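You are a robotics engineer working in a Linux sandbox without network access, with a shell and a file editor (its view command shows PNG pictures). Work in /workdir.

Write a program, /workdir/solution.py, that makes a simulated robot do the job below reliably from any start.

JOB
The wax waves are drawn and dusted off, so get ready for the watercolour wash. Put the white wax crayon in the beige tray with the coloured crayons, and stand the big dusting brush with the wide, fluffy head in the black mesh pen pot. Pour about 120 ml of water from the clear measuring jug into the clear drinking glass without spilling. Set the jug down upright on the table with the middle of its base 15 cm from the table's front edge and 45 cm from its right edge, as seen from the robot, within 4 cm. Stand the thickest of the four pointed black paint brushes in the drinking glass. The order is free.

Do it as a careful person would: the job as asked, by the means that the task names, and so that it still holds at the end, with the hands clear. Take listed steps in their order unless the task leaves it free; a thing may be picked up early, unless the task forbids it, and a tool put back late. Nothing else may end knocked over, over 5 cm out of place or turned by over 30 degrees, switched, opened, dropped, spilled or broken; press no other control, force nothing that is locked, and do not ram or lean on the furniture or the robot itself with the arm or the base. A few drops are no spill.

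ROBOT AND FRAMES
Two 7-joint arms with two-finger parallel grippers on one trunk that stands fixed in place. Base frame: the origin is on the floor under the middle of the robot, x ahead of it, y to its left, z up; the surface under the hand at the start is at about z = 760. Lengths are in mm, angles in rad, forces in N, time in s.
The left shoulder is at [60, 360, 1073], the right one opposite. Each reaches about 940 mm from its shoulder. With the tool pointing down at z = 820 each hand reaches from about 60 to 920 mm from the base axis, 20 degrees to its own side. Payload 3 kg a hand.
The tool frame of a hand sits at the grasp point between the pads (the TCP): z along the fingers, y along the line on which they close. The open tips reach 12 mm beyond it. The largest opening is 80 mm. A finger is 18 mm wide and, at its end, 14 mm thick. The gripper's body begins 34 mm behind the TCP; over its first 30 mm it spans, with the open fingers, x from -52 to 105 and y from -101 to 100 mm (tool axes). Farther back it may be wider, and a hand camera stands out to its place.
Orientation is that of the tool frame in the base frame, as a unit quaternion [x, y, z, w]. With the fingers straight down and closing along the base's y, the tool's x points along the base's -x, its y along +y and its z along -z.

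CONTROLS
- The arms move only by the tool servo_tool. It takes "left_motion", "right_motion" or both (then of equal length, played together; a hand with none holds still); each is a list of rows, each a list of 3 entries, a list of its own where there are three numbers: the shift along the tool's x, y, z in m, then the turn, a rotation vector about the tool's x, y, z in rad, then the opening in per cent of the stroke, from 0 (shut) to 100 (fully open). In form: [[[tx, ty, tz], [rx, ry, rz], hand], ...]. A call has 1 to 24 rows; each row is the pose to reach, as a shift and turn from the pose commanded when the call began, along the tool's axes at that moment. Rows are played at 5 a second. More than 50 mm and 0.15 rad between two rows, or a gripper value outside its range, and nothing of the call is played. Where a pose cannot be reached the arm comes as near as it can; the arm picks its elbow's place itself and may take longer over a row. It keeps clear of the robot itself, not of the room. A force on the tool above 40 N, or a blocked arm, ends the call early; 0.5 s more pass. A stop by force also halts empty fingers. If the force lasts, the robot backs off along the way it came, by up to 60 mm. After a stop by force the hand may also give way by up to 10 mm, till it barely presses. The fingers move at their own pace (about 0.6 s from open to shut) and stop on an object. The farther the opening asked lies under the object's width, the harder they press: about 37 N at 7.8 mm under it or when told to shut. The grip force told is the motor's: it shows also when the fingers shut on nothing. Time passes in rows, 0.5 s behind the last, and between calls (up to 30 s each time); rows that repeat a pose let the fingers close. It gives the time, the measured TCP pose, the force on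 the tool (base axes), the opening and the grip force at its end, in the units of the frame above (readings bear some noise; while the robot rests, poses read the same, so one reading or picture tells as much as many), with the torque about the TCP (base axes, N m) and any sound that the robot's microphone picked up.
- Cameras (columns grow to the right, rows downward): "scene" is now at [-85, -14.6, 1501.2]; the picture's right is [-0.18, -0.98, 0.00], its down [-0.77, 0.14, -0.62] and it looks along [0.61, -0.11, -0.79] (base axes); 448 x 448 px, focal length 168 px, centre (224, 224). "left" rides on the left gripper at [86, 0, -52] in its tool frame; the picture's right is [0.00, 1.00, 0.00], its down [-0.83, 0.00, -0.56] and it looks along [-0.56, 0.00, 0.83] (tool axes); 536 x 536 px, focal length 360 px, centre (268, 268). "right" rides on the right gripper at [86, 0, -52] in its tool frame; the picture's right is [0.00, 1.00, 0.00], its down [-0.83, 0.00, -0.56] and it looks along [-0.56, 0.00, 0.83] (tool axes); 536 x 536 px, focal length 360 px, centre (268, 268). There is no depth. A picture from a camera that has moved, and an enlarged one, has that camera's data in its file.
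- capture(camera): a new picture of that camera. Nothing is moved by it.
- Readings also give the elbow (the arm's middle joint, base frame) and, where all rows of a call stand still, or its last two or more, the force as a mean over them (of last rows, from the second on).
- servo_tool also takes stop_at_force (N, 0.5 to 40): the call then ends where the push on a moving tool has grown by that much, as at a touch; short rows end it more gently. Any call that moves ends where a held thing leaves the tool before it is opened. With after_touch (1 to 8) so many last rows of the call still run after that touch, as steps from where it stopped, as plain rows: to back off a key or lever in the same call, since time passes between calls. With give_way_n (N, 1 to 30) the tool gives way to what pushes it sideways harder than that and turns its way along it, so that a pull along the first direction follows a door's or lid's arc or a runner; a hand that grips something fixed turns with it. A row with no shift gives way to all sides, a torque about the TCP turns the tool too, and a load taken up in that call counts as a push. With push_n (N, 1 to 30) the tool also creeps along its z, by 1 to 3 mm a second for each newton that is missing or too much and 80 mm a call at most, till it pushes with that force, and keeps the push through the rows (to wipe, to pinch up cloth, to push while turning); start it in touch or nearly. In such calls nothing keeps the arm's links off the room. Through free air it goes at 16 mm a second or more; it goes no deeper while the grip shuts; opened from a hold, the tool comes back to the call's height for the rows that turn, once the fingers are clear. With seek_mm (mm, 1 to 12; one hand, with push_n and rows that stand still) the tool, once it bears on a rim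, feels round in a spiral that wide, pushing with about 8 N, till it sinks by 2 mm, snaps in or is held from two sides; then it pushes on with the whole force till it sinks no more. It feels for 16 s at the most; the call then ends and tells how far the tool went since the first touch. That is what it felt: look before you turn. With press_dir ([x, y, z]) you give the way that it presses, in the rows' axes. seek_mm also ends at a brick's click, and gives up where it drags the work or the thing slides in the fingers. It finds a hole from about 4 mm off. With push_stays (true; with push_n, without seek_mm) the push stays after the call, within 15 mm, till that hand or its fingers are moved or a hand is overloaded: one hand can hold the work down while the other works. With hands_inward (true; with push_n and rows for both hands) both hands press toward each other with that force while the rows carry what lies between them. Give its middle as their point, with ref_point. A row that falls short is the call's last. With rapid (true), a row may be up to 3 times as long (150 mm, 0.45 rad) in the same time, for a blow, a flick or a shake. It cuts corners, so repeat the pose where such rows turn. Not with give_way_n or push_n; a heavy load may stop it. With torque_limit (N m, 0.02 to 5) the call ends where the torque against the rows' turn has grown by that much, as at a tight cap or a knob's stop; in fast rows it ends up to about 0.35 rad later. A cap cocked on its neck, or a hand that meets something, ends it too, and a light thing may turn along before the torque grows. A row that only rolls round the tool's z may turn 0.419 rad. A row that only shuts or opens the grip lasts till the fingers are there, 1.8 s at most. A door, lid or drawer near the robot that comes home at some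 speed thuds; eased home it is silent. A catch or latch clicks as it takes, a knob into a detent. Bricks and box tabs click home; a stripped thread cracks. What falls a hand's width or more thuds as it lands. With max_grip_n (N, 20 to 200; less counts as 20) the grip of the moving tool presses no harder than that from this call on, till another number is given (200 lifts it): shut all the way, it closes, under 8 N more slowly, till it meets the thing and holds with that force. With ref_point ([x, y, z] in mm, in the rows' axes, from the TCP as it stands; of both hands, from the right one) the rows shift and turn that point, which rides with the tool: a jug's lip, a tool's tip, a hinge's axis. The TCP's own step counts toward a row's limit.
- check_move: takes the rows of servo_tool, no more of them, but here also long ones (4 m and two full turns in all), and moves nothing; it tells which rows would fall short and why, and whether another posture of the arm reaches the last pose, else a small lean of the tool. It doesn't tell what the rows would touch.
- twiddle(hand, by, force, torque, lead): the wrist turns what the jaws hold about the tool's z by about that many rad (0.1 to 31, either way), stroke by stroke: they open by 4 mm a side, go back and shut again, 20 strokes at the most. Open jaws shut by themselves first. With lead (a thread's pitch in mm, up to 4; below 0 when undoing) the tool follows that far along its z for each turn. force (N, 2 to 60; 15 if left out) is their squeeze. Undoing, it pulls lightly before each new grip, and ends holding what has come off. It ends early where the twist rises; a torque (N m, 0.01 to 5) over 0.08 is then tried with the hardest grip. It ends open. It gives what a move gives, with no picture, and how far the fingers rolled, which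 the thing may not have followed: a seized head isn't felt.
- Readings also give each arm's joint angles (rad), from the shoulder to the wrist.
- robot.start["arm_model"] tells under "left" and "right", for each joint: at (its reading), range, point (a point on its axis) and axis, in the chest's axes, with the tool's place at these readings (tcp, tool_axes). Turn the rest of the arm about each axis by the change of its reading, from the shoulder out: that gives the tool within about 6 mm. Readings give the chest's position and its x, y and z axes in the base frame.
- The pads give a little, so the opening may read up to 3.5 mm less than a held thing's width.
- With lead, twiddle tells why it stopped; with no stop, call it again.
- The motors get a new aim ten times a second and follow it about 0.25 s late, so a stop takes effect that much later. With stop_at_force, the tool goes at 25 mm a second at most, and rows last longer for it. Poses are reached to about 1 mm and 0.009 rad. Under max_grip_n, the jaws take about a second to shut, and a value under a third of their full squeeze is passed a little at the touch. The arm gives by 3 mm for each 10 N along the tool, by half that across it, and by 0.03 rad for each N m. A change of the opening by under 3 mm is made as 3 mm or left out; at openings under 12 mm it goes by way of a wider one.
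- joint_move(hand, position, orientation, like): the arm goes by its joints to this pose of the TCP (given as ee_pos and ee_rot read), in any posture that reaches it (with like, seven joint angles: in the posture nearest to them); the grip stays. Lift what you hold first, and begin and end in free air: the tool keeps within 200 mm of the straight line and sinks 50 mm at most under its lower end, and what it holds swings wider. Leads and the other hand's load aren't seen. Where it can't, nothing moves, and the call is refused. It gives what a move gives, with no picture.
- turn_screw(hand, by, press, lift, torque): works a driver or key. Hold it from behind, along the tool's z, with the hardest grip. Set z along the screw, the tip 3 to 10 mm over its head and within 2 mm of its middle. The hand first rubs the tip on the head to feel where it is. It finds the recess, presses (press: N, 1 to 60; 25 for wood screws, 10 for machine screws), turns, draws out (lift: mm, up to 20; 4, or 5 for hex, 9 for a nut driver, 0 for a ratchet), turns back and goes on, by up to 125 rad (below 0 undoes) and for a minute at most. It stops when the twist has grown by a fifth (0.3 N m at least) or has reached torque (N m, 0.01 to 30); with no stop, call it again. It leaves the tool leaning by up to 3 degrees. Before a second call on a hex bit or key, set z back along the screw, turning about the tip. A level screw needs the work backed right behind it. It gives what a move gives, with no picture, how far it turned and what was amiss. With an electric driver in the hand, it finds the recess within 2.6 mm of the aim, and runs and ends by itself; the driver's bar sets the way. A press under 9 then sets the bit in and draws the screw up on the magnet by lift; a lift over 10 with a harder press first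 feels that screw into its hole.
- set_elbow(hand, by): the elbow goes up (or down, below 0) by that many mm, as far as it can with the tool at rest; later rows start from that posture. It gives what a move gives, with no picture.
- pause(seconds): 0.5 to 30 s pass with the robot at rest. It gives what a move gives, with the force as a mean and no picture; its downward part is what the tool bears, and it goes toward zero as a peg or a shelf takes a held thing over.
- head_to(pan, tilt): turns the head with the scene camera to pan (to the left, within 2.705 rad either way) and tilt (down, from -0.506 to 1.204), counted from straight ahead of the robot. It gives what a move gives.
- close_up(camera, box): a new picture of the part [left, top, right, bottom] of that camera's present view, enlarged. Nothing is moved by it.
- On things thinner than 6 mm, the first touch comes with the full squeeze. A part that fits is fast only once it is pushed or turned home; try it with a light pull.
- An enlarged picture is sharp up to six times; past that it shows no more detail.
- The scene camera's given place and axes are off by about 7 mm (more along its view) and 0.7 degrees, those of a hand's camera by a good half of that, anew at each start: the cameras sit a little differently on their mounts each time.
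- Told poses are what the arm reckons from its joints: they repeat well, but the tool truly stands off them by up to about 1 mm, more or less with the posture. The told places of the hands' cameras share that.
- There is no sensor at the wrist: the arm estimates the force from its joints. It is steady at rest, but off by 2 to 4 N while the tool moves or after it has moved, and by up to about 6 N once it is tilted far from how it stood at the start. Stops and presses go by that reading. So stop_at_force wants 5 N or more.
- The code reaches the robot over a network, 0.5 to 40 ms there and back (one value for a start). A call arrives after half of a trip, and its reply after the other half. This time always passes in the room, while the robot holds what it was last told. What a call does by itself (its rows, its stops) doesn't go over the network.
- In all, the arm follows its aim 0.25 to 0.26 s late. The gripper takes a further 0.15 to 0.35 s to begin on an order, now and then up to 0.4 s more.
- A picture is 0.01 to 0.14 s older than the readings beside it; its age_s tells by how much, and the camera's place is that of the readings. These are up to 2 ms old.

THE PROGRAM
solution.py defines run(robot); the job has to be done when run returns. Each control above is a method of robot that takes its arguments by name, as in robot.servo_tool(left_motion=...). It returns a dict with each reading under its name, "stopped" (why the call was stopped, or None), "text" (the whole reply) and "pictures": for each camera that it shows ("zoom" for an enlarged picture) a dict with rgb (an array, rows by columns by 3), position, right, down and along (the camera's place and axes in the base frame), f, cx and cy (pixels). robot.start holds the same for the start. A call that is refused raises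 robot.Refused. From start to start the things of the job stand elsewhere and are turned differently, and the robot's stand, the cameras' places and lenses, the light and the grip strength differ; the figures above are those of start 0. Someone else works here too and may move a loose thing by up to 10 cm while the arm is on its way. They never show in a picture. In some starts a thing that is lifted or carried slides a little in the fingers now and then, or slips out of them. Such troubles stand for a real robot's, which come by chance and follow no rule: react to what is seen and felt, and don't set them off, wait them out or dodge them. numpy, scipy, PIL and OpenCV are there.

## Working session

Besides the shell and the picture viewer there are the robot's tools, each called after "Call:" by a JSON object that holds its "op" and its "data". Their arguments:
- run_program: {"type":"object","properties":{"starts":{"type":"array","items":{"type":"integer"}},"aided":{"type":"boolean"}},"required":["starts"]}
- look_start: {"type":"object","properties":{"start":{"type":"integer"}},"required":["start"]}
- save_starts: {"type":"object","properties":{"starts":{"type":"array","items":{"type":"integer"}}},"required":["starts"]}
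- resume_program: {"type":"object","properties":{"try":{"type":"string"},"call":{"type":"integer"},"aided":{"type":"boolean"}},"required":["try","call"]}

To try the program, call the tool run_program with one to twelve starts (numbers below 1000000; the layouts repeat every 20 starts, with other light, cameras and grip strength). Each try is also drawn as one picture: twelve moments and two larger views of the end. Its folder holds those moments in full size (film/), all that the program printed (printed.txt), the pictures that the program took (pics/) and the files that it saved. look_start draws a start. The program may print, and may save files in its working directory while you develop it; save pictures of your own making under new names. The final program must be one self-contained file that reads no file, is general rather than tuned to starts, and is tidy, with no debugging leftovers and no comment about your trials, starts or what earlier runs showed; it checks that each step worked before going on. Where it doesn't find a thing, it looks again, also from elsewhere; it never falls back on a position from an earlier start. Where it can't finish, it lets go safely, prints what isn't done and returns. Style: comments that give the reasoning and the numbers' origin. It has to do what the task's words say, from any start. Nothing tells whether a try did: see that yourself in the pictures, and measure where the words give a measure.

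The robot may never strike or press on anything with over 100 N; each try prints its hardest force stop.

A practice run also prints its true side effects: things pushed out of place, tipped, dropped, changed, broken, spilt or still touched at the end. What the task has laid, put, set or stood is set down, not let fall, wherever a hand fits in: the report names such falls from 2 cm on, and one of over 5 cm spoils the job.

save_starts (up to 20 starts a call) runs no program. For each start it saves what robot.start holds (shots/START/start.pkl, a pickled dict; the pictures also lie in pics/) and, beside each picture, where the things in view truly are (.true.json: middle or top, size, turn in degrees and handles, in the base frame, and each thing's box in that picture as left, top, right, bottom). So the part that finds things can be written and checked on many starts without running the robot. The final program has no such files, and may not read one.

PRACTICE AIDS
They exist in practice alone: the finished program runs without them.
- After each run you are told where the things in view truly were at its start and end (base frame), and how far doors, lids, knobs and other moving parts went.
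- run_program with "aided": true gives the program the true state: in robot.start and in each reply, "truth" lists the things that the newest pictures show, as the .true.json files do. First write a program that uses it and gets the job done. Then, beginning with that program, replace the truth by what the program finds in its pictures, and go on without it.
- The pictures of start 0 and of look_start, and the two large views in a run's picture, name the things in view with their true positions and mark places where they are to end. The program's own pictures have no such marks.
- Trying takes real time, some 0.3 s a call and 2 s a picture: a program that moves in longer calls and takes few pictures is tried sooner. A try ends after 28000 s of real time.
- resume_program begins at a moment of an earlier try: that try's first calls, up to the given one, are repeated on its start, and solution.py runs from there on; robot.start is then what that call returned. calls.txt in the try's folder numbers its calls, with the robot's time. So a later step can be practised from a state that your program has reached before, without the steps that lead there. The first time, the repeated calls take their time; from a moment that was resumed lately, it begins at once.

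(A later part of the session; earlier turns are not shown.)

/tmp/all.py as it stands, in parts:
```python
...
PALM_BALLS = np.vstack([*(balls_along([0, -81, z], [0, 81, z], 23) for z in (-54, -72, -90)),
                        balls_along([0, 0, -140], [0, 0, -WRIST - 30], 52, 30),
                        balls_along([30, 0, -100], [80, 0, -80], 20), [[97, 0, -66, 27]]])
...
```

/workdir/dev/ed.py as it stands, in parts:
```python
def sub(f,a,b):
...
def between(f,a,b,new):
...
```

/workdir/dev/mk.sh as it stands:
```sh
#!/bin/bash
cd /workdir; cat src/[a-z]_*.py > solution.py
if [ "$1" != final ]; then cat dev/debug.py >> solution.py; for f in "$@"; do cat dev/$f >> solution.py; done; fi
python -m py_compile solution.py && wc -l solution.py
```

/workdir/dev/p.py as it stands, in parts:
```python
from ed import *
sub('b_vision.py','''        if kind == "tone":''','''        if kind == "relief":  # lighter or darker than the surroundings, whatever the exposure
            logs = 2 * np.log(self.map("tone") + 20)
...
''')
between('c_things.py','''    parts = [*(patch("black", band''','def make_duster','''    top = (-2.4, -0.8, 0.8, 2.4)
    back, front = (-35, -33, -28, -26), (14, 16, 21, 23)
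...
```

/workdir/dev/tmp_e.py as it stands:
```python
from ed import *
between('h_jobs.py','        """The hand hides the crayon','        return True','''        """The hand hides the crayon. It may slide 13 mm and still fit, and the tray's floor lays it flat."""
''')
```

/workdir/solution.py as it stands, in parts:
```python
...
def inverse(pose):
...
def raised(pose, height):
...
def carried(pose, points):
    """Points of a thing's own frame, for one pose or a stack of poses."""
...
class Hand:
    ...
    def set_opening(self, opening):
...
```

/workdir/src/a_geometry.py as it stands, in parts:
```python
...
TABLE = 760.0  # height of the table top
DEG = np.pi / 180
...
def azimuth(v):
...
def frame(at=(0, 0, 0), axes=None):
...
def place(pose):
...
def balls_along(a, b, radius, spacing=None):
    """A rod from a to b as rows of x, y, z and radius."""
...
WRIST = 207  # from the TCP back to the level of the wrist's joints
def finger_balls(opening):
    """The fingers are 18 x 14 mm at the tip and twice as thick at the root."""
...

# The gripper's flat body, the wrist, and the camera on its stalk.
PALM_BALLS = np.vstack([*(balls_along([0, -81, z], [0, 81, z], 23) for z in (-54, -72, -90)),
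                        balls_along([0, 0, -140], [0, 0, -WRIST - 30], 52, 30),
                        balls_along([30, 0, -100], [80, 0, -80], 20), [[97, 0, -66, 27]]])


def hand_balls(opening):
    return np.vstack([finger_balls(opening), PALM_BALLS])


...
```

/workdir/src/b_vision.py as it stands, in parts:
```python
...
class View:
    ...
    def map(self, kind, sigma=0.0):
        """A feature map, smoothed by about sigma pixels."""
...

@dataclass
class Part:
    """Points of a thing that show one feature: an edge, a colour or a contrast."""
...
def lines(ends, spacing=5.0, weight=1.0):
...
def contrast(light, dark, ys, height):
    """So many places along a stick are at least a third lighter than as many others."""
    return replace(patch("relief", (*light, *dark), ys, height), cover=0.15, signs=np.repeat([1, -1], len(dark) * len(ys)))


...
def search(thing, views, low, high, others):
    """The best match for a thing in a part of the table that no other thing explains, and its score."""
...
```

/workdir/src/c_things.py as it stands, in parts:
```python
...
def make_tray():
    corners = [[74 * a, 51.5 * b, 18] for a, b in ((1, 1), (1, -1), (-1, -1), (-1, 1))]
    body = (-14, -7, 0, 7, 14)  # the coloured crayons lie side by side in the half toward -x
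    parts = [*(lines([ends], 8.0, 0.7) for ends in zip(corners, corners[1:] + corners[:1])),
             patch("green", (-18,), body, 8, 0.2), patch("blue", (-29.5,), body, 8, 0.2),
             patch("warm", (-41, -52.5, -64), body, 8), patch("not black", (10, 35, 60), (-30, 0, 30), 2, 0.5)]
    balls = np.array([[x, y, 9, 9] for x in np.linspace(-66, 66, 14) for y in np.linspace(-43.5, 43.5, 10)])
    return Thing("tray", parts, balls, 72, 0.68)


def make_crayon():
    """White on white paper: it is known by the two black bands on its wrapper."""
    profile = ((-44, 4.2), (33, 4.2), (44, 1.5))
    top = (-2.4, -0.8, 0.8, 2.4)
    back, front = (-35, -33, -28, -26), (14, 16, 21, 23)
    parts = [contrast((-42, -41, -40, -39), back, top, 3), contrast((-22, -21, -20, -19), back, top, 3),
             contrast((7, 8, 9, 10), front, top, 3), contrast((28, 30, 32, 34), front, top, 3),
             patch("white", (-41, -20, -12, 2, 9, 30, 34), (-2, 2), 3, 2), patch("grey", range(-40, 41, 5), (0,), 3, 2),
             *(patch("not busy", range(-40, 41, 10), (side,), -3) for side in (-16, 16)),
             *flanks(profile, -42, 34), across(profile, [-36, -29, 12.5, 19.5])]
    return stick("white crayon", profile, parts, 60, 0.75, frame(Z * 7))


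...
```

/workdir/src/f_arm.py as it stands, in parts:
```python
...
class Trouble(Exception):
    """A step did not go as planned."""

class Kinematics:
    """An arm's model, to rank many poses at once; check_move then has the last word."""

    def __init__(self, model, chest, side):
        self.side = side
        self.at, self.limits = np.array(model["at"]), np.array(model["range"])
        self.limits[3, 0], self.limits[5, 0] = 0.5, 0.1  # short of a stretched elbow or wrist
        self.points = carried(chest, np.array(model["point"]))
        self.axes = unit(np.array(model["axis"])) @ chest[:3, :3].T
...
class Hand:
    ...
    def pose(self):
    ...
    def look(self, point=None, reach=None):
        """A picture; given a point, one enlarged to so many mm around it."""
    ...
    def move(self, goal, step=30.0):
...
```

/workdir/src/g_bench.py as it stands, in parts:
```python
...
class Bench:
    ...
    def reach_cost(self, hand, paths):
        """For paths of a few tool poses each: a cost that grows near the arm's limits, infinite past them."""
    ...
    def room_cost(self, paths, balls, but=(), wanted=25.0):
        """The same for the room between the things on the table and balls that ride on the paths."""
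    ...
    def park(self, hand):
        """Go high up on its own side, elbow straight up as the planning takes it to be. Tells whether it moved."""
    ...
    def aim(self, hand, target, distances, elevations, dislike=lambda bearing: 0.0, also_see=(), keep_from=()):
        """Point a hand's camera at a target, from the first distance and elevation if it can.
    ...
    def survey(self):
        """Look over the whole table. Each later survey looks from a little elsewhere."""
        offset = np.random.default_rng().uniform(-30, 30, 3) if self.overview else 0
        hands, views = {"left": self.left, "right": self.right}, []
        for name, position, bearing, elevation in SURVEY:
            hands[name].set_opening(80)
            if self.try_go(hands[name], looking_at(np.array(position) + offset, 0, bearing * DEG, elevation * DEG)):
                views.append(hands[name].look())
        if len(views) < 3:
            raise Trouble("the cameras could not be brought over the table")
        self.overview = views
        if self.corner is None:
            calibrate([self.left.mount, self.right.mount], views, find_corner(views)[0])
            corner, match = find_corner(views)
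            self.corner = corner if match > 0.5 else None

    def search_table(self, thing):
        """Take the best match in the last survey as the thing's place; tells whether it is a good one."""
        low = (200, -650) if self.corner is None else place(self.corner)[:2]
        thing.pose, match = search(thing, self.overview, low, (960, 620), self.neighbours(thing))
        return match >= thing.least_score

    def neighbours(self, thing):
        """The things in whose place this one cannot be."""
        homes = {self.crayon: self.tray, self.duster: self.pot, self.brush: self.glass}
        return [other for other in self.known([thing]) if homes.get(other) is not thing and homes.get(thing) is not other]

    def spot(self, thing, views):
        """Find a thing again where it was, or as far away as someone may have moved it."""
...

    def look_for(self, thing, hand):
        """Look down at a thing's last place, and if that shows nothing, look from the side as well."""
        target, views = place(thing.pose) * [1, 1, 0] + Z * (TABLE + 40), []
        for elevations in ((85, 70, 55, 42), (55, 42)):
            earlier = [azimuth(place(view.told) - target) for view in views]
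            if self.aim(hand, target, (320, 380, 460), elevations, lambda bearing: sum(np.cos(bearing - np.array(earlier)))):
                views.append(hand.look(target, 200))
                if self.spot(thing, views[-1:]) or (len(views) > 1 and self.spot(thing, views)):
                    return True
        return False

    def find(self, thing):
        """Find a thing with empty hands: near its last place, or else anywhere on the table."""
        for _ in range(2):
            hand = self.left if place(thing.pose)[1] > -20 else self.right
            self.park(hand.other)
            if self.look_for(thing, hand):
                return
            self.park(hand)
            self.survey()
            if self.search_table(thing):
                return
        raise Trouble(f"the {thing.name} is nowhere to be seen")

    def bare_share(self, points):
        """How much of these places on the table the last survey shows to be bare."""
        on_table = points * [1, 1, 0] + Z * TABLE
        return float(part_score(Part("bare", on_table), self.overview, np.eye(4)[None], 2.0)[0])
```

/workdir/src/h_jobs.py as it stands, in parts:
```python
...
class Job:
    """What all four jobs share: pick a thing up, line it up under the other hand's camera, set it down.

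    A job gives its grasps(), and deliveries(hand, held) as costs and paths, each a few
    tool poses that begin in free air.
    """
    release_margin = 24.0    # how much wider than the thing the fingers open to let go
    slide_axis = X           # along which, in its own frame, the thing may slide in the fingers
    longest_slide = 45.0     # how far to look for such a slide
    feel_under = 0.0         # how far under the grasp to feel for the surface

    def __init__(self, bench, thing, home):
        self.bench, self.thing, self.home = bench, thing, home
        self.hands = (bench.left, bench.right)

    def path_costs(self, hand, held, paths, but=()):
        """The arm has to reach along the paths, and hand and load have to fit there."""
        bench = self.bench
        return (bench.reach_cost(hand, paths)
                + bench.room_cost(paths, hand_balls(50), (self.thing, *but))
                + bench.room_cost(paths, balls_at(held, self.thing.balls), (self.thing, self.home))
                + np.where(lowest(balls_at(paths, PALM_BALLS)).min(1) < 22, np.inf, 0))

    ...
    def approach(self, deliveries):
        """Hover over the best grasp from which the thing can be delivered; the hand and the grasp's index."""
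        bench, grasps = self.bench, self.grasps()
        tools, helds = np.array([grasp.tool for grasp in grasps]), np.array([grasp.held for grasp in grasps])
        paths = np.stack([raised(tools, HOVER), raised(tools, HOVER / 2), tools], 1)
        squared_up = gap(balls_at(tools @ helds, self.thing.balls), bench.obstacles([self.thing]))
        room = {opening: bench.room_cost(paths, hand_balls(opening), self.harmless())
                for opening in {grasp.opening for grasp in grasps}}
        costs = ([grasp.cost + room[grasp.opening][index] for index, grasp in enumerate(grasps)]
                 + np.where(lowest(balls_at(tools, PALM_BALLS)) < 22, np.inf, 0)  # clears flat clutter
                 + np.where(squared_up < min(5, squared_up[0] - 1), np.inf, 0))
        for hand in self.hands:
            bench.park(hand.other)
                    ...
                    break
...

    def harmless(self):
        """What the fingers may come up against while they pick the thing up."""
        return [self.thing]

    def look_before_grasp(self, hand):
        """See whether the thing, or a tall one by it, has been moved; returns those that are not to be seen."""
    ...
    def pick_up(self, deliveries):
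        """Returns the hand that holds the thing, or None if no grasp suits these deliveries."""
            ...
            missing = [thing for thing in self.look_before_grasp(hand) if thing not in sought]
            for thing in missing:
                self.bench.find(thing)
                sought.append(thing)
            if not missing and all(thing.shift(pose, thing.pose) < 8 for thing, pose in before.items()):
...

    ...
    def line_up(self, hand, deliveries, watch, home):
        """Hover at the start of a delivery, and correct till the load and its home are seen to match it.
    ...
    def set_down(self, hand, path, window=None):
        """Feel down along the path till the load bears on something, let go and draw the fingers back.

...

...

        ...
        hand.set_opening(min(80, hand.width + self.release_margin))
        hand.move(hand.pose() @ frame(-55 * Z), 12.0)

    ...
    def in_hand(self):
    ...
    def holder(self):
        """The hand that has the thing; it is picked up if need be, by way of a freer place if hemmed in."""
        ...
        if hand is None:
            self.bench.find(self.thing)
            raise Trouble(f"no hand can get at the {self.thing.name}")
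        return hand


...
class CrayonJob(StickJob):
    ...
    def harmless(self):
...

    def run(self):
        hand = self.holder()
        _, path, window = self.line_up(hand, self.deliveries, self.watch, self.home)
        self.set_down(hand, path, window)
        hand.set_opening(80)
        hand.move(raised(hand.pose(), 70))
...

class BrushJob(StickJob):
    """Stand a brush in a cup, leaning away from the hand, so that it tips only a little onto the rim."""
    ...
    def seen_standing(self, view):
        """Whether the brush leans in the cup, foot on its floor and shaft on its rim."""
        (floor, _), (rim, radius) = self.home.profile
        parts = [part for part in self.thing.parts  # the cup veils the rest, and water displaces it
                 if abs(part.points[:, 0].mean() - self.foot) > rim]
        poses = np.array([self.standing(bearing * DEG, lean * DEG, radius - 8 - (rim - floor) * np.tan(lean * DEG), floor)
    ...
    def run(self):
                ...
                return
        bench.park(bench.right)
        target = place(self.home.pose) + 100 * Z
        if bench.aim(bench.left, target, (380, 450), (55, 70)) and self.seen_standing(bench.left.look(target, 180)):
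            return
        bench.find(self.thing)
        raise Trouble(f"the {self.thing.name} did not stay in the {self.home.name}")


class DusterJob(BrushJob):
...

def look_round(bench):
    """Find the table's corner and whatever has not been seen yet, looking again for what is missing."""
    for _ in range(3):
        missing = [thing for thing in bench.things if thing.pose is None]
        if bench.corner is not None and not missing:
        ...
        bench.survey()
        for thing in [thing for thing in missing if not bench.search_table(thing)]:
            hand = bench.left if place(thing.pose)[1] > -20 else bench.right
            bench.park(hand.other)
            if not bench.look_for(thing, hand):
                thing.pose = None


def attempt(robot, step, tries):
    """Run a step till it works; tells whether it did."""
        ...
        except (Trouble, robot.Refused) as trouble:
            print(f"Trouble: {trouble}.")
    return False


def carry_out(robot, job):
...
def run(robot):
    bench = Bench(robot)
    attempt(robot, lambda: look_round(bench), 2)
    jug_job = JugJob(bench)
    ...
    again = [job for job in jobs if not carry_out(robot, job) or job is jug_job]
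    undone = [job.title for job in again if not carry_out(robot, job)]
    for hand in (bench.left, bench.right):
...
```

View /tmp/m.png

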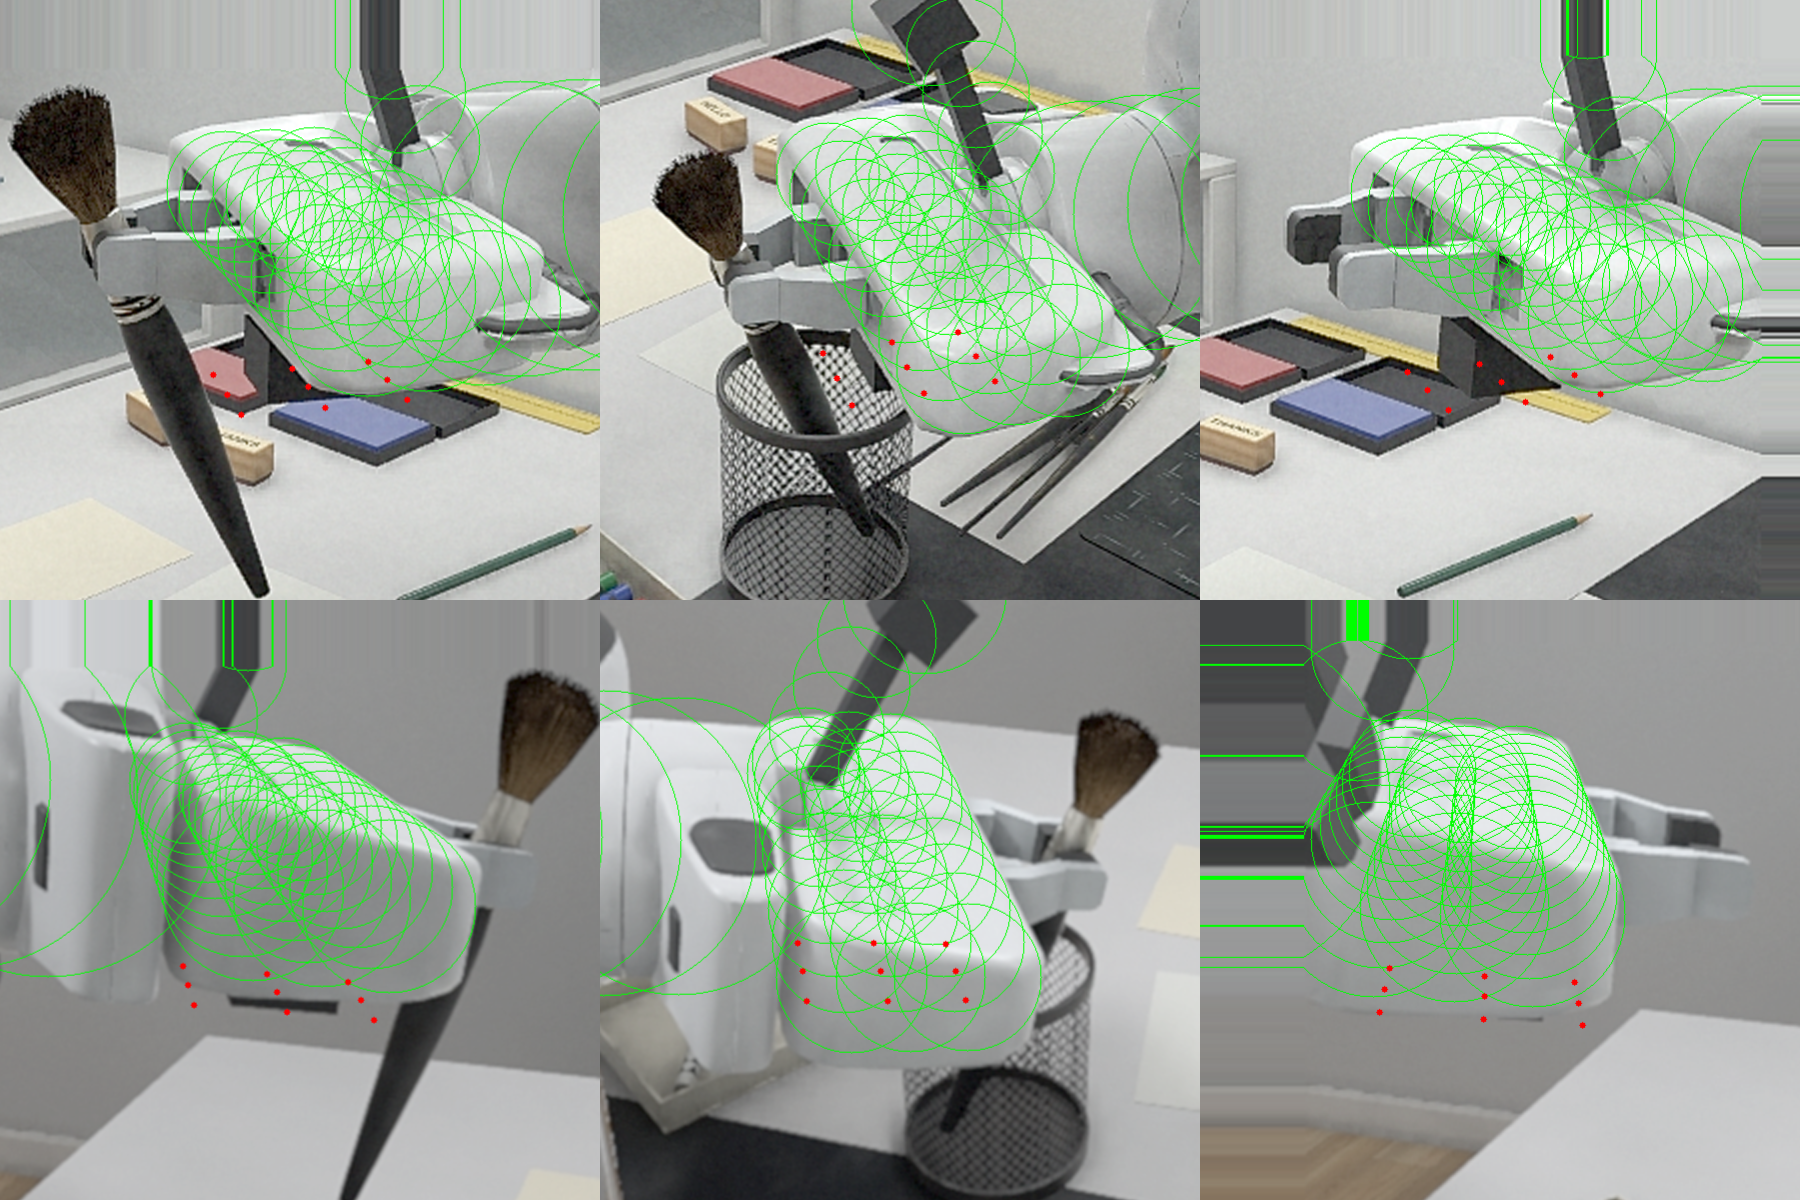

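```bash
cd /workdir/dev; cat ed.py; cat t8.py; cat t12.py
```

```text
def sub(f,a,b):
    p='/workdir/src/'+f; s=open(p).read(); assert s.count(a)==1,(f,s.count(a),a[:70]); open(p,'w').write(s.replace(a,b))
def between(f,a,b,new):
    p='/workdir/src/'+f; s=open(p).read(); assert s.count(a)==1,(f,s.count(a),a[:70]); i=s.index(a); j=s.index(b,i+1) if b else len(s); open(p,'w').write(s[:i]+new+s[j:])
"""offline planning feasibility on all layouts"""
from ev import *
import json
class R: pass
def bench_for(k):
    r=R(); r.start=L(f'/workdir/shots/{k}/start.pkl'); b=Bench(r); tr={}
    for f in glob.glob(f'/workdir/shots/{k}/**/*.true.json',recursive=True):
        d=json.load(open(f))
        for t in (d['things'] if isinstance(d,dict) else d):
            if 'centre' in t or t['name'] not in tr: tr[t['name']]=t
    for t in b.things: t.pose=truepose(t,tr)
    b.corner=frame(np.array(tr['front of the craft table']['top'])-[135,750,0])
    def put(h,p):
        q,m=h.arm.solve(p[None]); h.readings.update({h.name+'_ee_pos':place(p),h.name+'_ee_rot':Rotation.from_matrix(p[:3,:3]).as_quat(),h.name+'_joint angles':q[0]})
    for h in (b.left,b.right):
        h.can_follow=lambda *a:True; h.follow=lambda ps,h=h,**k:put(h,ps[-1]) or True
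    b.bare_share=lambda p:1.; b.put=put; g=b.go_to_best; b.last=[]
    def gb(h,c,p):
        i=g(h,c,p); b.last.append(-1 if i is None else round(float(c[i]),1)); return i
    b.go_to_best=gb
    return b
if __name__=='__main__':
  for k,order in itertools.product(range(int(sys.argv[1]),int(sys.argv[2])),eval(sys.argv[3])):
    b=bench_for(k); out=f'{k} '+str([int(gap(balls_at(x.pose,x.balls),balls_at(y.pose,y.balls))) for x,y in ((b.brush,b.pot),(b.duster,b.glass))]); t=time.time()
    for j in (jobs_in_order(b) if order==0 else [DusterJob(b,b.duster,b.pot),PaintBrushJob(b,b.brush,b.glass)][::order]):
        b.last.clear(); h,i=j.approach(j.deliveries)
        if h is None: out+=f'| NONE {b.last} {place(b.left.pose())} {gap(balls_at(b.left.pose(),b.left.shape()),b.obstacles()):.0f} low {lowest(balls_at(b.left.pose(),b.left.shape())):.0f}'; continue
        g=j.grasps()[i]; tool,held=g.tool,g.held; b.put(h,raised(tool,45)); h.load,h.held=j.thing,held
        c,p=j.deliveries(h,held); i=b.go_to_best(h,c,p)
        if i is None: out+='| NODELIV'; h.load=None; continue
        (j.watch_glass if j.thing is b.jug else j.watch)(h,p[i],lambda x:0)
        out+=f'| {h.name[0]} s{place(inverse(held))[0]:.0f} t{np.arccos(min(1,-tool[2,2]))/DEG:.0f} o{g.opening} {b.last}'
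        if j.thing is b.jug:
            out+=f' A{i*15} cam{azimuth(place(h.other.pose()@CAMERA)-place(b.glass.pose))/DEG:.0f}'
            b.park(h.other); c,p=j.places(h,held); i=b.go_to_best(h,c,p); j.watch(h,p[i],lambda x:0); out+=str(b.last[-2:])
        j.thing.pose=p[i][-1]@held; h.load=None; b.put(h,raised(p[i][-1]@frame(-55*Z),90))
    print(out,f'{time.time()-t:.0f}s',flush=True)
from ev import *
import re
th=TH('white crayon')
def others(v):
    o=[t for t in allthings() if t.name not in('white crayon','tray') and v.poses[t.name] is not None]
    for t in o: t.pose=v.poses[t.name]
    return o
def test(tag,vs,p,low,high,oth):
    t=time.time(); cs=sweep(th,vs,low,high,oth,8); ms=[settle(th,vs,c) for c in cs]
    good=[i for i,(q,m) in enumerate(ms) if np.linalg.norm((place(q)-place(p))[:2])<14]
    bad=sorted([(round(m,2),tuple(int(x) for x in place(q)[:2])) for i,(q,m) in enumerate(ms) if i not in good])[::-1]
    q=max([ms[i] for i in good],key=lambda x:x[1])[0] if good else settle(th,vs,p)[0]
    print(tag,good,(place(q)-place(p))[:2].round(0),round(nearest_turn(azimuth(q[:3,0])-azimuth(p[:3,0]))/DEG),re.sub('[a-z ]+(?=[-\\d])',' ',parts_report(th,vs,q)),'false',bad[:1],f'{time.time()-t:.1f}s')
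for r in RUNS:
    vs,c,p=survey_of(r); test(r[-3:],vs,p,place(c)[:2],(960,620),others(V(r,7)))
for r in RUNS:
    log=open(f'/workdir/runs/{r}/log.txt').read()
    for n,x,y,a in re.findall(r'spot white crayon \[(\d+)\] True \(([-\d.]+),([-\d.]+),\S+ y(-?\d+)',log)[:4]:
        v=V(r,int(n)); p=th.resting(float(x),float(y),int(a)*DEG); test(r[-3:]+':'+n,[v],p,place(p)[:2]-130,place(p)[:2]+130,others(v))
    n=re.findall(r'spot tray \[(\d+), (\d+)\] True',log)
    if n:
        v=V(r,int(n[0][0])); p=V(r,int(n[0][1])+1).poses['white crayon']; test(r[-3:]+':tray',[v],p,place(p)[:2]-60,place(p)[:2]+60,[])
```

```bash
cd /workdir/dev; cat > a.py <<'E'
from ed import *
sub('a_geometry.py','''# The gripper's flat body, the wrist, and the camera on its stalk.
PALM_BALLS = np.vstack([*(balls_along([0, -81, z], [0, 81, z], 23) for z in (-54, -72, -90)),
                        balls_along([0, 0, -140], [0, 0, -WRIST - 30], 52, 30),
                        balls_along([30, 0, -100], [80, 0, -80], 20), [[97, 0, -66, 27]]])


def hand_balls(opening):
    return np.vstack([finger_balls(opening), PALM_BALLS])
''','''# The gripper's flat body, the wrist, the camera on its stalk, and the block on the other side.
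PALM_BALLS = np.vstack([*(balls_along([0, -81, z], [0, 81, z], 23) for z in (-54, -72, -90)),
                        balls_along([0, 0, -140], [0, 0, -WRIST - 30], 52, 30),
                        balls_along([30, 0, -100], [80, 0, -80], 20), [[97, 0, -66, 27]],
                        balls_along([-38, 0, -56], [-38, 0, -74], 19)])


def hand_balls(*openings):
    return np.vstack([*map(finger_balls, openings), PALM_BALLS])
''')
sub('c_things.py','''    parts = [*(lines([ends], 8.0, 0.7) for ends in zip(corners, corners[1:] + corners[:1])),
''','''    sides = list(zip(corners, corners[1:] + corners[:1]))
    parts = [*(lines([ends], 8.0, 0.7) for ends in sides),
''')
sub('c_things.py','''    balls = np.array([[x, y, 9, 9] for x in np.linspace(-66, 66, 14) for y in np.linspace(-43.5, 43.5, 10)])
''','''    balls = np.vstack([*(balls_along(*np.subtract(ends, drop * Z), 2, 5) for ends in sides for drop in (2, 10)),
                       *(balls_along([x, -42, 6], [x, 42, 6], 4.5, 7) for x in np.linspace(-18, -64, 5))])
''')
sub('f_arm.py','''class Kinematics:''','''class Lost(Trouble):
    """A thing is nowhere to be seen, so that it is no use to try again at once."""


class Kinematics:''')
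between('g_bench.py','''    def search_table(self, thing):''','''    def neighbours(''','''    def search_table(self, thing):
        """Find a thing in the last survey; a doubtful match gets a closer look."""
        low, last_seen = (200, -650) if self.corner is None else place(self.corner)[:2], thing.pose
        thing.pose, match = search(thing, self.overview, low, (960, 620), self.neighbours(thing))
        if match >= thing.least_score or self.look_for(thing):
            return True
        thing.pose = last_seen
        return False

''')
between('g_bench.py','''    def look_for(self, thing, hand):''','''        for elevations in ((85''','''    def look_for(self, thing, hand=None):
        """Look down at a thing's last place, and if that shows nothing, look from the side as well."""
        target, views = place(thing.pose) * [1, 1, 0] + Z * (TABLE + 40), []
        if hand is None:
            hand = self.left if target[1] > -20 else self.right
            self.park(hand.other)
''')
between('g_bench.py','''    def find(self, thing):''','''    def bare_share(''','''    def find(self, thing, needed=True):
        """Find a thing with empty hands: near its last place, or else anywhere on the table."""
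        if not self.look_for(thing):
            self.survey()
            if not self.search_table(thing) and needed:
                raise Lost(f"the {thing.name} is nowhere to be seen")

''')
sub('g_bench.py','''        offset = np.random.default_rng().uniform(-30, 30, 3) if self.overview else 0
        hands, views = {"left": self.left, "right": self.right}, []
''','''        hands, views, offset = {"left": self.left, "right": self.right}, [], 0
        if self.overview:
            offset = np.random.default_rng().uniform(-30, 30, 3)
            for hand in hands.values():
                self.park(hand)
''')
sub('h_jobs.py','''        for thing in [thing for thing in missing if not bench.search_table(thing)]:
            hand = bench.left if place(thing.pose)[1] > -20 else bench.right
            bench.park(hand.other)
            if not bench.look_for(thing, hand):
                thing.pose = None
''','''        for thing in missing:
            bench.search_table(thing)
''')
sub('h_jobs.py','''                self.bench.find(thing)
                sought''','''                self.bench.find(thing, needed=thing is self.thing)
                sought''')
sub('h_jobs.py','''bench.room_cost(paths, hand_balls(opening), self.harmless())''','''bench.room_cost(paths, hand_balls(opening, opening / 2, 6), [self.thing])  # as they shut, too''')
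sub('h_jobs.py','''    def harmless(self):
        """What the fingers may come up against while they pick the thing up."""
        return [self.thing]

''','')
sub('h_jobs.py','''    def harmless(self):
        return [self.thing, self.home]

''','')
sub('h_jobs.py','''        return (bench.reach_cost(hand, paths)
''','''        return (bench.reach_cost(hand, np.concatenate([paths, paths[:, -1:] @ DRAW_BACK], 1))
''')
sub('h_jobs.py','''hand.move(hand.pose() @ frame(-55 * Z), 12.0)''','''hand.move(hand.pose() @ DRAW_BACK, 12.0)''')
sub('h_jobs.py','''@dataclass
class Grasp:''','''DRAW_BACK = frame(-55 * Z)  # takes the open fingers clear of what they held


@dataclass
class Grasp:''')
sub('h_jobs.py','release_margin = 24.0 ','release_margin = 34.0 ')
sub('h_jobs.py','''        (floor, _), (rim, radius) = self.home.profile
        parts = [part for part in self.thing.parts  # the cup''','''        (floor, _), (rim, radius) = self.home.profile
        self.bench.spot(self.home, [view])
        parts = [part for part in self.thing.parts  # the cup''')
between('h_jobs.py','''        bench.park(bench.right)
        target = place(self.home.pose) + 100 * Z''','''        bench.find(self.thing)
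        raise Trouble(f"the {self.thing.name} did not stay''','''        bench.park(bench.right)
        target = place(self.home.pose) + 100 * Z
        behind = azimuth(target - place(self.thing.pose))  # from the side that it leans to, it would show end-on
        for side in behind + np.array([0, 100, -100]) * DEG:
            if (bench.aim(bench.left, target, (380, 450), (60, 75, 45), lambda bearing: -3 * np.cos(bearing - side))
                    and self.seen_standing(bench.left.look(target, 180))):
                return
''')
sub('b_vision.py','cover=0.15','cover=0.2')
E
python a.py; python t12.py
```

```text
t62 [0, 5] [ 1. -2.] 1  0.32 0.25 0.28 0.34 1.00 1.00 0.96 0.98 0.48 0.21 0.48 = 0.90 false [(0.73, (854, 292))] 4.3s
t64 [0] [ 1. -1.] 2  0.26 0.22 0.22 0.28 1.00 1.00 0.94 0.96 0.34 0.51 0.56 = 0.92 false [(0.74, (550, 236))] 4.7s
t74 [1] [ 4. -2.] 2  0.28 0.22 0.20 0.28 0.98 1.00 0.99 0.94 0.39 0.30 0.68 = 0.92 false [(0.73, (704, 443))] 3.8s
t75 [0] [ 0. -1.] 1  0.30 0.25 0.28 0.34 1.00 1.00 0.93 0.95 0.33 0.41 0.69 = 0.93 false [(0.74, (752, 243))] 4.9s
t91 [0, 4] [ 3. -1.] -2  0.30 0.24 0.23 0.30 1.00 1.00 0.97 0.96 0.44 0.29 0.65 = 0.93 false [(0.72, (883, -253))] 4.0s
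101 [0] [ 0. -0.] 1  0.22 0.15 0.15 0.23 1.00 1.00 0.97 0.97 0.39 0.18 0.61 = 0.86 false [(0.74, (803, 293))] 4.1s
103 [0, 2] [-0. -1.] 1  0.38 0.31 0.31 0.38 0.99 1.00 0.97 0.93 0.32 0.33 0.62 = 0.91 false [(0.73, (762, 194))] 4.2s
105 [2] [-2. -2.] 1  0.23 0.16 0.17 0.24 1.00 1.00 0.91 0.96 0.48 0.25 0.53 = 0.88 false [(0.73, (937, 299))] 4.0s
106 [0] [ 2. -1.] 2  0.21 0.25 0.19 0.24 0.98 1.00 0.95 0.95 0.43 0.28 0.36 = 0.88 false [(0.83, (739, 41))] 4.2s
107 [0] [ 1. -1.] 1  0.23 0.16 0.17 0.24 0.99 1.00 0.94 0.96 0.39 0.17 0.50 = 0.86 false [(0.72, (804, 342))] 3.7s
108 [0, 1] [-1. -1.] 2  0.39 0.34 0.33 0.38 1.00 1.00 0.88 0.93 0.41 0.39 0.72 = 0.93 false [(0.73, (758, 193))] 5.0s
109 [0, 1] [ 0. -1.] 1  0.42 0.35 0.34 0.40 1.00 1.00 0.95 0.97 0.38 0.32 0.82 = 0.94 false [(0.79, (601, 335))] 4.1s
116 [4] [-1. -2.] 1  0.29 0.22 0.23 0.29 1.00 1.00 0.93 0.96 0.48 0.20 0.53 = 0.90 false [(0.74, (944, 280))] 4.0s
t62:7 [0, 1] [-0. -0.] 0  0.34 0.25 0.31 0.31 1.00 1.00 0.95 0.98 0.74 0.85 0.34 = 0.94 false [(0.63, (904, -28))] 0.7s
t62:tray [0, 2] [-0.  0.] 0  0.32 0.22 0.30 0.28 1.00 1.00 0.91 0.88 0.71 0.72 0.45 = 0.94 false [(0.76, (553, 163))] 0.6s
t64:16 [0, 1] [-0. -0.] 0  0.33 0.34 0.32 0.30 1.00 1.00 0.96 0.97 0.68 0.81 0.64 = 0.98 false [(0.66, (679, 101))] 0.7s
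t64:tray [0, 1] [-0. -0.] 0  0.38 0.29 0.27 0.29 1.00 1.00 0.92 0.90 0.69 0.78 0.55 = 0.96 false [(0.79, (374, 71))] 0.6s
t74:7 [0, 1] [ 0. -0.] 0  0.28 0.25 0.21 0.28 1.00 1.00 0.94 0.97 0.64 0.59 0.53 = 0.95 false [(0.68, (830, 251))] 0.6s
t74:8 [0, 1] [-0.  0.] 0  0.33 0.34 0.28 0.36 1.00 1.00 0.96 0.97 0.35 0.48 0.45 = 0.91 false [(0.6, (842, 144))] 0.7s
t74:tray [0, 1] [-0.  0.] 0  0.38 0.31 0.23 0.28 1.00 1.00 0.81 0.93 0.50 0.53 0.50 = 0.92 false [(0.69, (607, 253))] 0.6s
t75:7 [0, 1] [-0. -0.] 1  0.33 0.32 0.35 0.35 1.00 1.00 0.96 0.96 0.64 0.69 0.51 = 0.95 false [(0.6, (680, 90))] 0.6s
t75:tray [0, 1] [0. 0.] -1  0.41 0.31 0.30 0.34 1.00 1.00 0.92 0.90 0.75 0.76 0.60 = 0.96 false [(0.77, (396, 103))] 0.6s
t91:7 [0, 1] [ 0. -0.] 0  0.31 0.34 0.32 0.33 1.00 1.00 0.95 0.97 0.61 0.61 0.66 = 0.96 false [(0.66, (835, 103))] 0.6s
t91:tray [0, 1] [ 0. -0.] 0  0.39 0.25 0.26 0.27 1.00 1.00 0.92 0.83 0.68 0.65 0.53 = 0.94 false [(0.68, (472, 268))] 0.6s
101:7 [0, 1] [0. 0.] 0  0.28 0.30 0.27 0.30 1.00 1.00 0.96 0.97 0.50 0.59 0.66 = 0.96 false [(0.61, (727, 151))] 0.6s
101:tray [0, 1] [0. 0.] -1  0.32 0.20 0.21 0.21 0.99 1.00 0.89 0.88 0.66 0.61 0.52 = 0.94 false [(0.74, (367, 416))] 0.6s
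103:7 [0, 1] [-0. -0.] 1  0.39 0.42 0.41 0.44 0.98 1.00 0.96 0.96 0.37 0.42 0.49 = 0.91 false [(0.6, (714, 48))] 0.6s
103:tray [0, 1] [0. 0.] 0  0.45 0.40 0.32 0.36 0.99 1.00 0.86 0.95 0.56 0.49 0.57 = 0.93 false [(0.7, (292, 230))] 0.6s
107:7 [0, 1] [-0.  0.] 1  0.26 0.26 0.25 0.25 1.00 1.00 0.97 0.97 0.63 0.77 0.59 = 0.97 false [(0.68, (840, 113))] 0.6s
107:tray [0, 1] [-0. -0.] 1  0.29 0.18 0.21 0.23 1.00 1.00 0.91 0.87 0.66 0.74 0.52 = 0.94 false [(0.67, (437, 286))] 0.6s
108:7 [0, 1] [-0. -0.] 1  0.40 0.43 0.40 0.43 0.99 1.00 0.95 0.97 0.41 0.53 0.54 = 0.93 false [(0.59, (741, -56))] 0.6s
108:10 [0, 4] [-0. -1.] 0  0.35 0.36 0.57 0.15 0.99 1.00 0.80 0.78 0.76 0.67 0.47 = 0.90 false [(0.71, (464, 227))] 0.6s
108:12 [0, 5] [-0. -0.] 0  0.38 0.39 0.57 0.14 0.99 1.00 0.79 0.82 0.70 0.72 0.52 = 0.90 false [(0.73, (462, 226))] 0.6s
108:tray [0, 1] [0. 0.] -1  0.46 0.38 0.36 0.35 0.99 1.00 0.83 0.83 0.81 0.79 0.69 = 0.96 false [(0.8, (307, 325))] 0.6s
109:7 [1] [ 0. -0.] 1  0.36 0.36 0.36 0.35 1.00 1.00 0.97 0.98 0.67 0.77 0.59 = 0.97 false [(0.8, (737, 138))] 0.6s
109:tray [0, 1] [-0. -0.] 0  0.42 0.34 0.35 0.34 0.98 1.00 0.79 0.81 0.73 0.83 0.66 = 0.95 false [(0.73, (381, 481))] 0.6s
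116:7 [0, 1] [-0. -0.] 1  0.37 0.39 0.30 0.32 1.00 1.00 0.96 0.97 0.51 0.62 0.64 = 0.96 false [(0.63, (766, 47))] 0.6s
116:10 [0, 1] [-0. -0.] 2  0.30 0.43 0.23 0.26 0.94 1.00 0.77 0.87 0.56 0.60 0.30 = 0.88 false [(0.67, (499, 234))] 0.7s
116:12 [0, 1, 5] [-0.  0.] 1  0.31 0.44 0.23 0.22 0.95 1.00 0.78 0.82 0.55 0.62 0.32 = 0.88 false [(0.67, (499, 234))] 0.7s
```

```bash
cd /workdir/dev; python t8.py 0 20 0,
```

```text
0 [162, 68]| l s-5 t15 o50 [0.7, 0.1, 3.0]| l s50 t25 o28 [3.1, 0.8, 2.6]| r s79 t0 o80.0 [0.3, 0.0, 0.4] A300 cam45[0.0, 4.9]| l s-25 t25 o50 [0.0, 0.0, 1.7] 6s
1 [151, 133]| l s7 t35 o50 [1.6, 0.2, 1.7]| l s48 t0 o50 [6.6, 1.9, 5.3]| r s79 t0 o80.0 [2.6, 0.9, 0.6] A165 cam75[0.2, 5.1]| l s-25 t25 o50 [1.7, 0.0, 1.7] 8s
2 [60, 63]| l s1 t15 o50 [0.7, 0.1, 3.5]| l s40 t25 o50 [1.7, 1.3, 2.9]| r s79 t0 o80.0 [0.2, 0.0, 0.4] A180 cam75[0.0, 5.1]| l s-70 t25 o50 [2.9, 0.0, 2.0] 6s
3 [105, 75]| l s4 t25 o50 [1.1, 0.0, 3.7]| l s50 t25 o50 [4.9, 0.0, 2.6]| r s79 t0 o80.0 [0.4, 0.0, 0.3] A285 cam60[0.2, 5.4]| l s-25 t25 o50 [1.4, 0.0, 2.7] 6s
4 [205, 356]| l s-5 t15 o50 [0.6, 0.0, 6.0]| l s39 t15 o50 [1.2, 0.1, 1.3]| r s79 t0 o80.0 [1.0, 0.0, 0.3] A330 cam75[0.4, 5.4]| l s-25 t25 o50 [0.0, 0.0, 2.1] 6s
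5 [130, 64]| l s7 t35 o50 [1.7, 0.3, 0.2]| l s40 t25 o50 [3.3, 0.8, 3.0]| r s79 t0 o80.0 [0.3, 0.0, 0.4] A300 cam45[0.1, 4.5]| l s-25 t25 o50 [1.6, 0.0, 2.6] 6s
6 [37, 258]| l s-5 t15 o50 [0.6, 0.0, 2.8]| l s40 t25 o50 [2.5, 0.1, 2.9]| r s79 t0 o80.0 [0.1, 0.0, 0.4] A195 cam60[0.2, 5.1]| l s-25 t25 o28 [3.1, 0.0, 2.7] 6s
7 [218, 92]| l s-5 t15 o50 [0.6, 0.0, 3.2]| l s40 t25 o50 [2.3, 0.7, 2.9]| r s79 t0 o80.0 [1.5, 0.0, 0.6] A330 cam105[0.1, 5.1]| l s-25 t25 o50 [0.5, 0.0, 1.7] 7s
8 [310, 103]| l s4 t25 o50 [1.1, 0.0, 3.3]| l s40 t25 o50 [1.7, 0.1, 3.0]| r s79 t0 o80.0 [1.2, 0.0, 0.8] A225 cam105[0.2, 5.4]| l s-20 t0 o50 [5.4, 1.4, 0.9] 8s
9 [153, 30]| l s-5 t15 o50 [1.1, 0.5, 2.5]| l s39 t15 o50 [5.4, 1.4, 2.2]| r s79 t0 o80.0 [0.0, 0.0, 0.8] A195 cam90[0.1, 5.1]| l s-40 t25 o50 [0.9, 0.0, 2.1] 7s
10 [37, 113]| l s-5 t15 o50 [0.7, 0.1, 2.7]| l s40 t25 o50 [1.1, 1.1, 3.3]| r s79 t0 o80.0 [0.0, 0.0, 0.3] A0 cam120[0.0, 4.9]| l s-25 t25 o50 [0.9, 0.0, 1.7] 6s
11 [60, 42]| l s7 t35 o50 [2.9, 0.0, 3.0]| l s50 t25 o50 [3.6, 0.6, 2.7]| r s79 t0 o80.0 [0.0, 0.0, 0.4] A300 cam45[0.0, 4.6]| l s-25 t25 o50 [0.0, 0.0, 2.7] 4s
12 [75, 73]| l s-5 t15 o50 [0.7, 0.1, 0.8]| l s40 t25 o50 [1.7, 1.0, 2.9]| r s79 t0 o80.0 [0.0, 0.0, 0.5] A315 cam90[0.0, 5.1]| l s-25 t25 o50 [0.1, 0.0, 1.7] 6s
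13 [102, 99]| l s-5 t15 o50 [0.6, 0.0, 0.9]| l s40 t25 o50 [1.2, 0.1, 3.0]| r s79 t0 o80.0 [0.4, 0.0, 0.7] A225 cam105[0.2, 5.1]| l s-25 t25 o28 [1.9, 0.0, 1.7] 8s
14 [37, 30]| l s1 t15 o50 [0.7, 0.0, 4.2]| l s40 t25 o50 [4.0, 1.1, 2.9]| r s79 t0 o80.0 [0.1, 0.1, 0.3] A180 cam75[0.0, 5.1]| l s-55 t25 o28 [6.5, 0.0, 1.1] 7s
15 [37, 127]| l s-5 t15 o50 [0.6, 0.0, 2.9]| r s40 t25 o50 [-1, 3.0, 2.0, 3.5]| r s79 t0 o80.0 [0.4, 0.0, 0.4] A285 cam45[0.4, 5.0]| l s-25 t25 o28 [6.7, 0.0, 2.9] 8s
16 [203, 22]| l s4 t25 o50 [1.3, 0.0, 5.0]| l s38 t0 o50 [9.4, 4.2, 1.2]| r s79 t0 o80.0 [0.3, 0.0, 0.2] A225 cam105[0.1, 4.5]| l s-22 t15 o50 [0.6, 0.2, 1.6] 7s
17 [59, 94]| l s7 t35 o50 [1.4, 0.0, 4.7]| l s40 t25 o50 [0.8, 0.4, 2.9]| r s79 t0 o80.0 [2.8, 0.0, 0.4] A285 cam45[0.1, 4.5]| l s-25 t25 o50 [0.5, 0.3, 1.7] 7s
18 [73, 39]| l s4 t25 o50 [1.0, 0.0, 3.4]| l s40 t25 o50 [1.7, 0.6, 2.9]| r s79 t0 o80.0 [0.3, 0.0, 0.4] A300 cam45[0.0, 5.1]| l s-25 t25 o50 [0.0, 0.0, 2.6] 9s
19 [216, 61]| l s4 t25 o50 [1.0, 0.0, 2.5]| l s40 t25 o50 [1.9, 0.7, 3.0]| r s79 t0 o80.0 [0.4, 0.0, 0.3] A300 cam60[0.0, 4.0]| l s-25 t25 o50 [0.0, 0.0, 2.6] 6s
```

```bash
cd /workdir/dev; cat > a.py <<'E'
from ed import *
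sub('b_vision.py','cover=0.2','cover=0.15')
sub('c_things.py','parts, 60, 0.75, frame(Z * 7))','parts, 60, 0.83, frame(Z * 7))')
between('h_jobs.py','''    def run(self):
        hand = self.holder()
        _, path, window = self.line_up(hand, self.deliveries, self.watch, self.home)
        self.set_down(hand, path, window)
        hand.set_opening(80)''','''class BrushJob''','''    def in_tray(self):
        ends = carried(inverse(self.home.pose) @ self.thing.pose, np.outer([-42, 42], X))
        return (np.abs(ends[:, :2]) < [73, 50]).all()

    def run(self):
        bench = self.bench
        if not self.in_hand() and self.in_tray():  # it has slipped out over the tray
            bench.find(self.thing)
            if self.in_tray() and self.pick_up(self.deliveries) is None:  # it lies where no finger fits
                return
        hand = self.holder()
        _, path, window = self.line_up(hand, self.deliveries, self.watch, self.home)
        self.set_down(hand, path, window)
        hand.set_opening(80)
        hand.move(raised(hand.pose(), 70))
        view = hand.look()
        bench.spot(self.home, [view, hand.other.look(*window)])
        if not bench.spot(self.thing, [view]):
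            bench.find(self.thing)
        if not self.in_tray():
            raise Trouble("the crayon does not lie inside the tray")


''')
sub('h_jobs.py','''            print(f"Trouble: {trouble}.")
''','''            print(f"Trouble: {trouble}.")
            if isinstance(trouble, Lost):
                break
''')
sub('h_jobs.py','''    undone = [job.title''','''    attempt(robot, lambda: look_round(bench, 1), 1)
    undone = [job.title''')
sub('h_jobs.py','lambda: look_round(bench), 2)','lambda: look_round(bench, 3), 2)')
sub('h_jobs.py','''def look_round(bench):''','''def look_round(bench, surveys):''')
sub('h_jobs.py','''    for _ in range(3):
        missing = [thing for thing in bench.things''','''    for _ in range(surveys):
        missing = [thing for thing in bench.things''')
E
python a.py; ./mk.sh; cp ../solution.py v020.py; df -h /workdir | tail -1; du -sh ../runs
```

```text
1759 solution.py
/dev/vda        252G  4.9G   77G   6% /
3.3G	../runs
```

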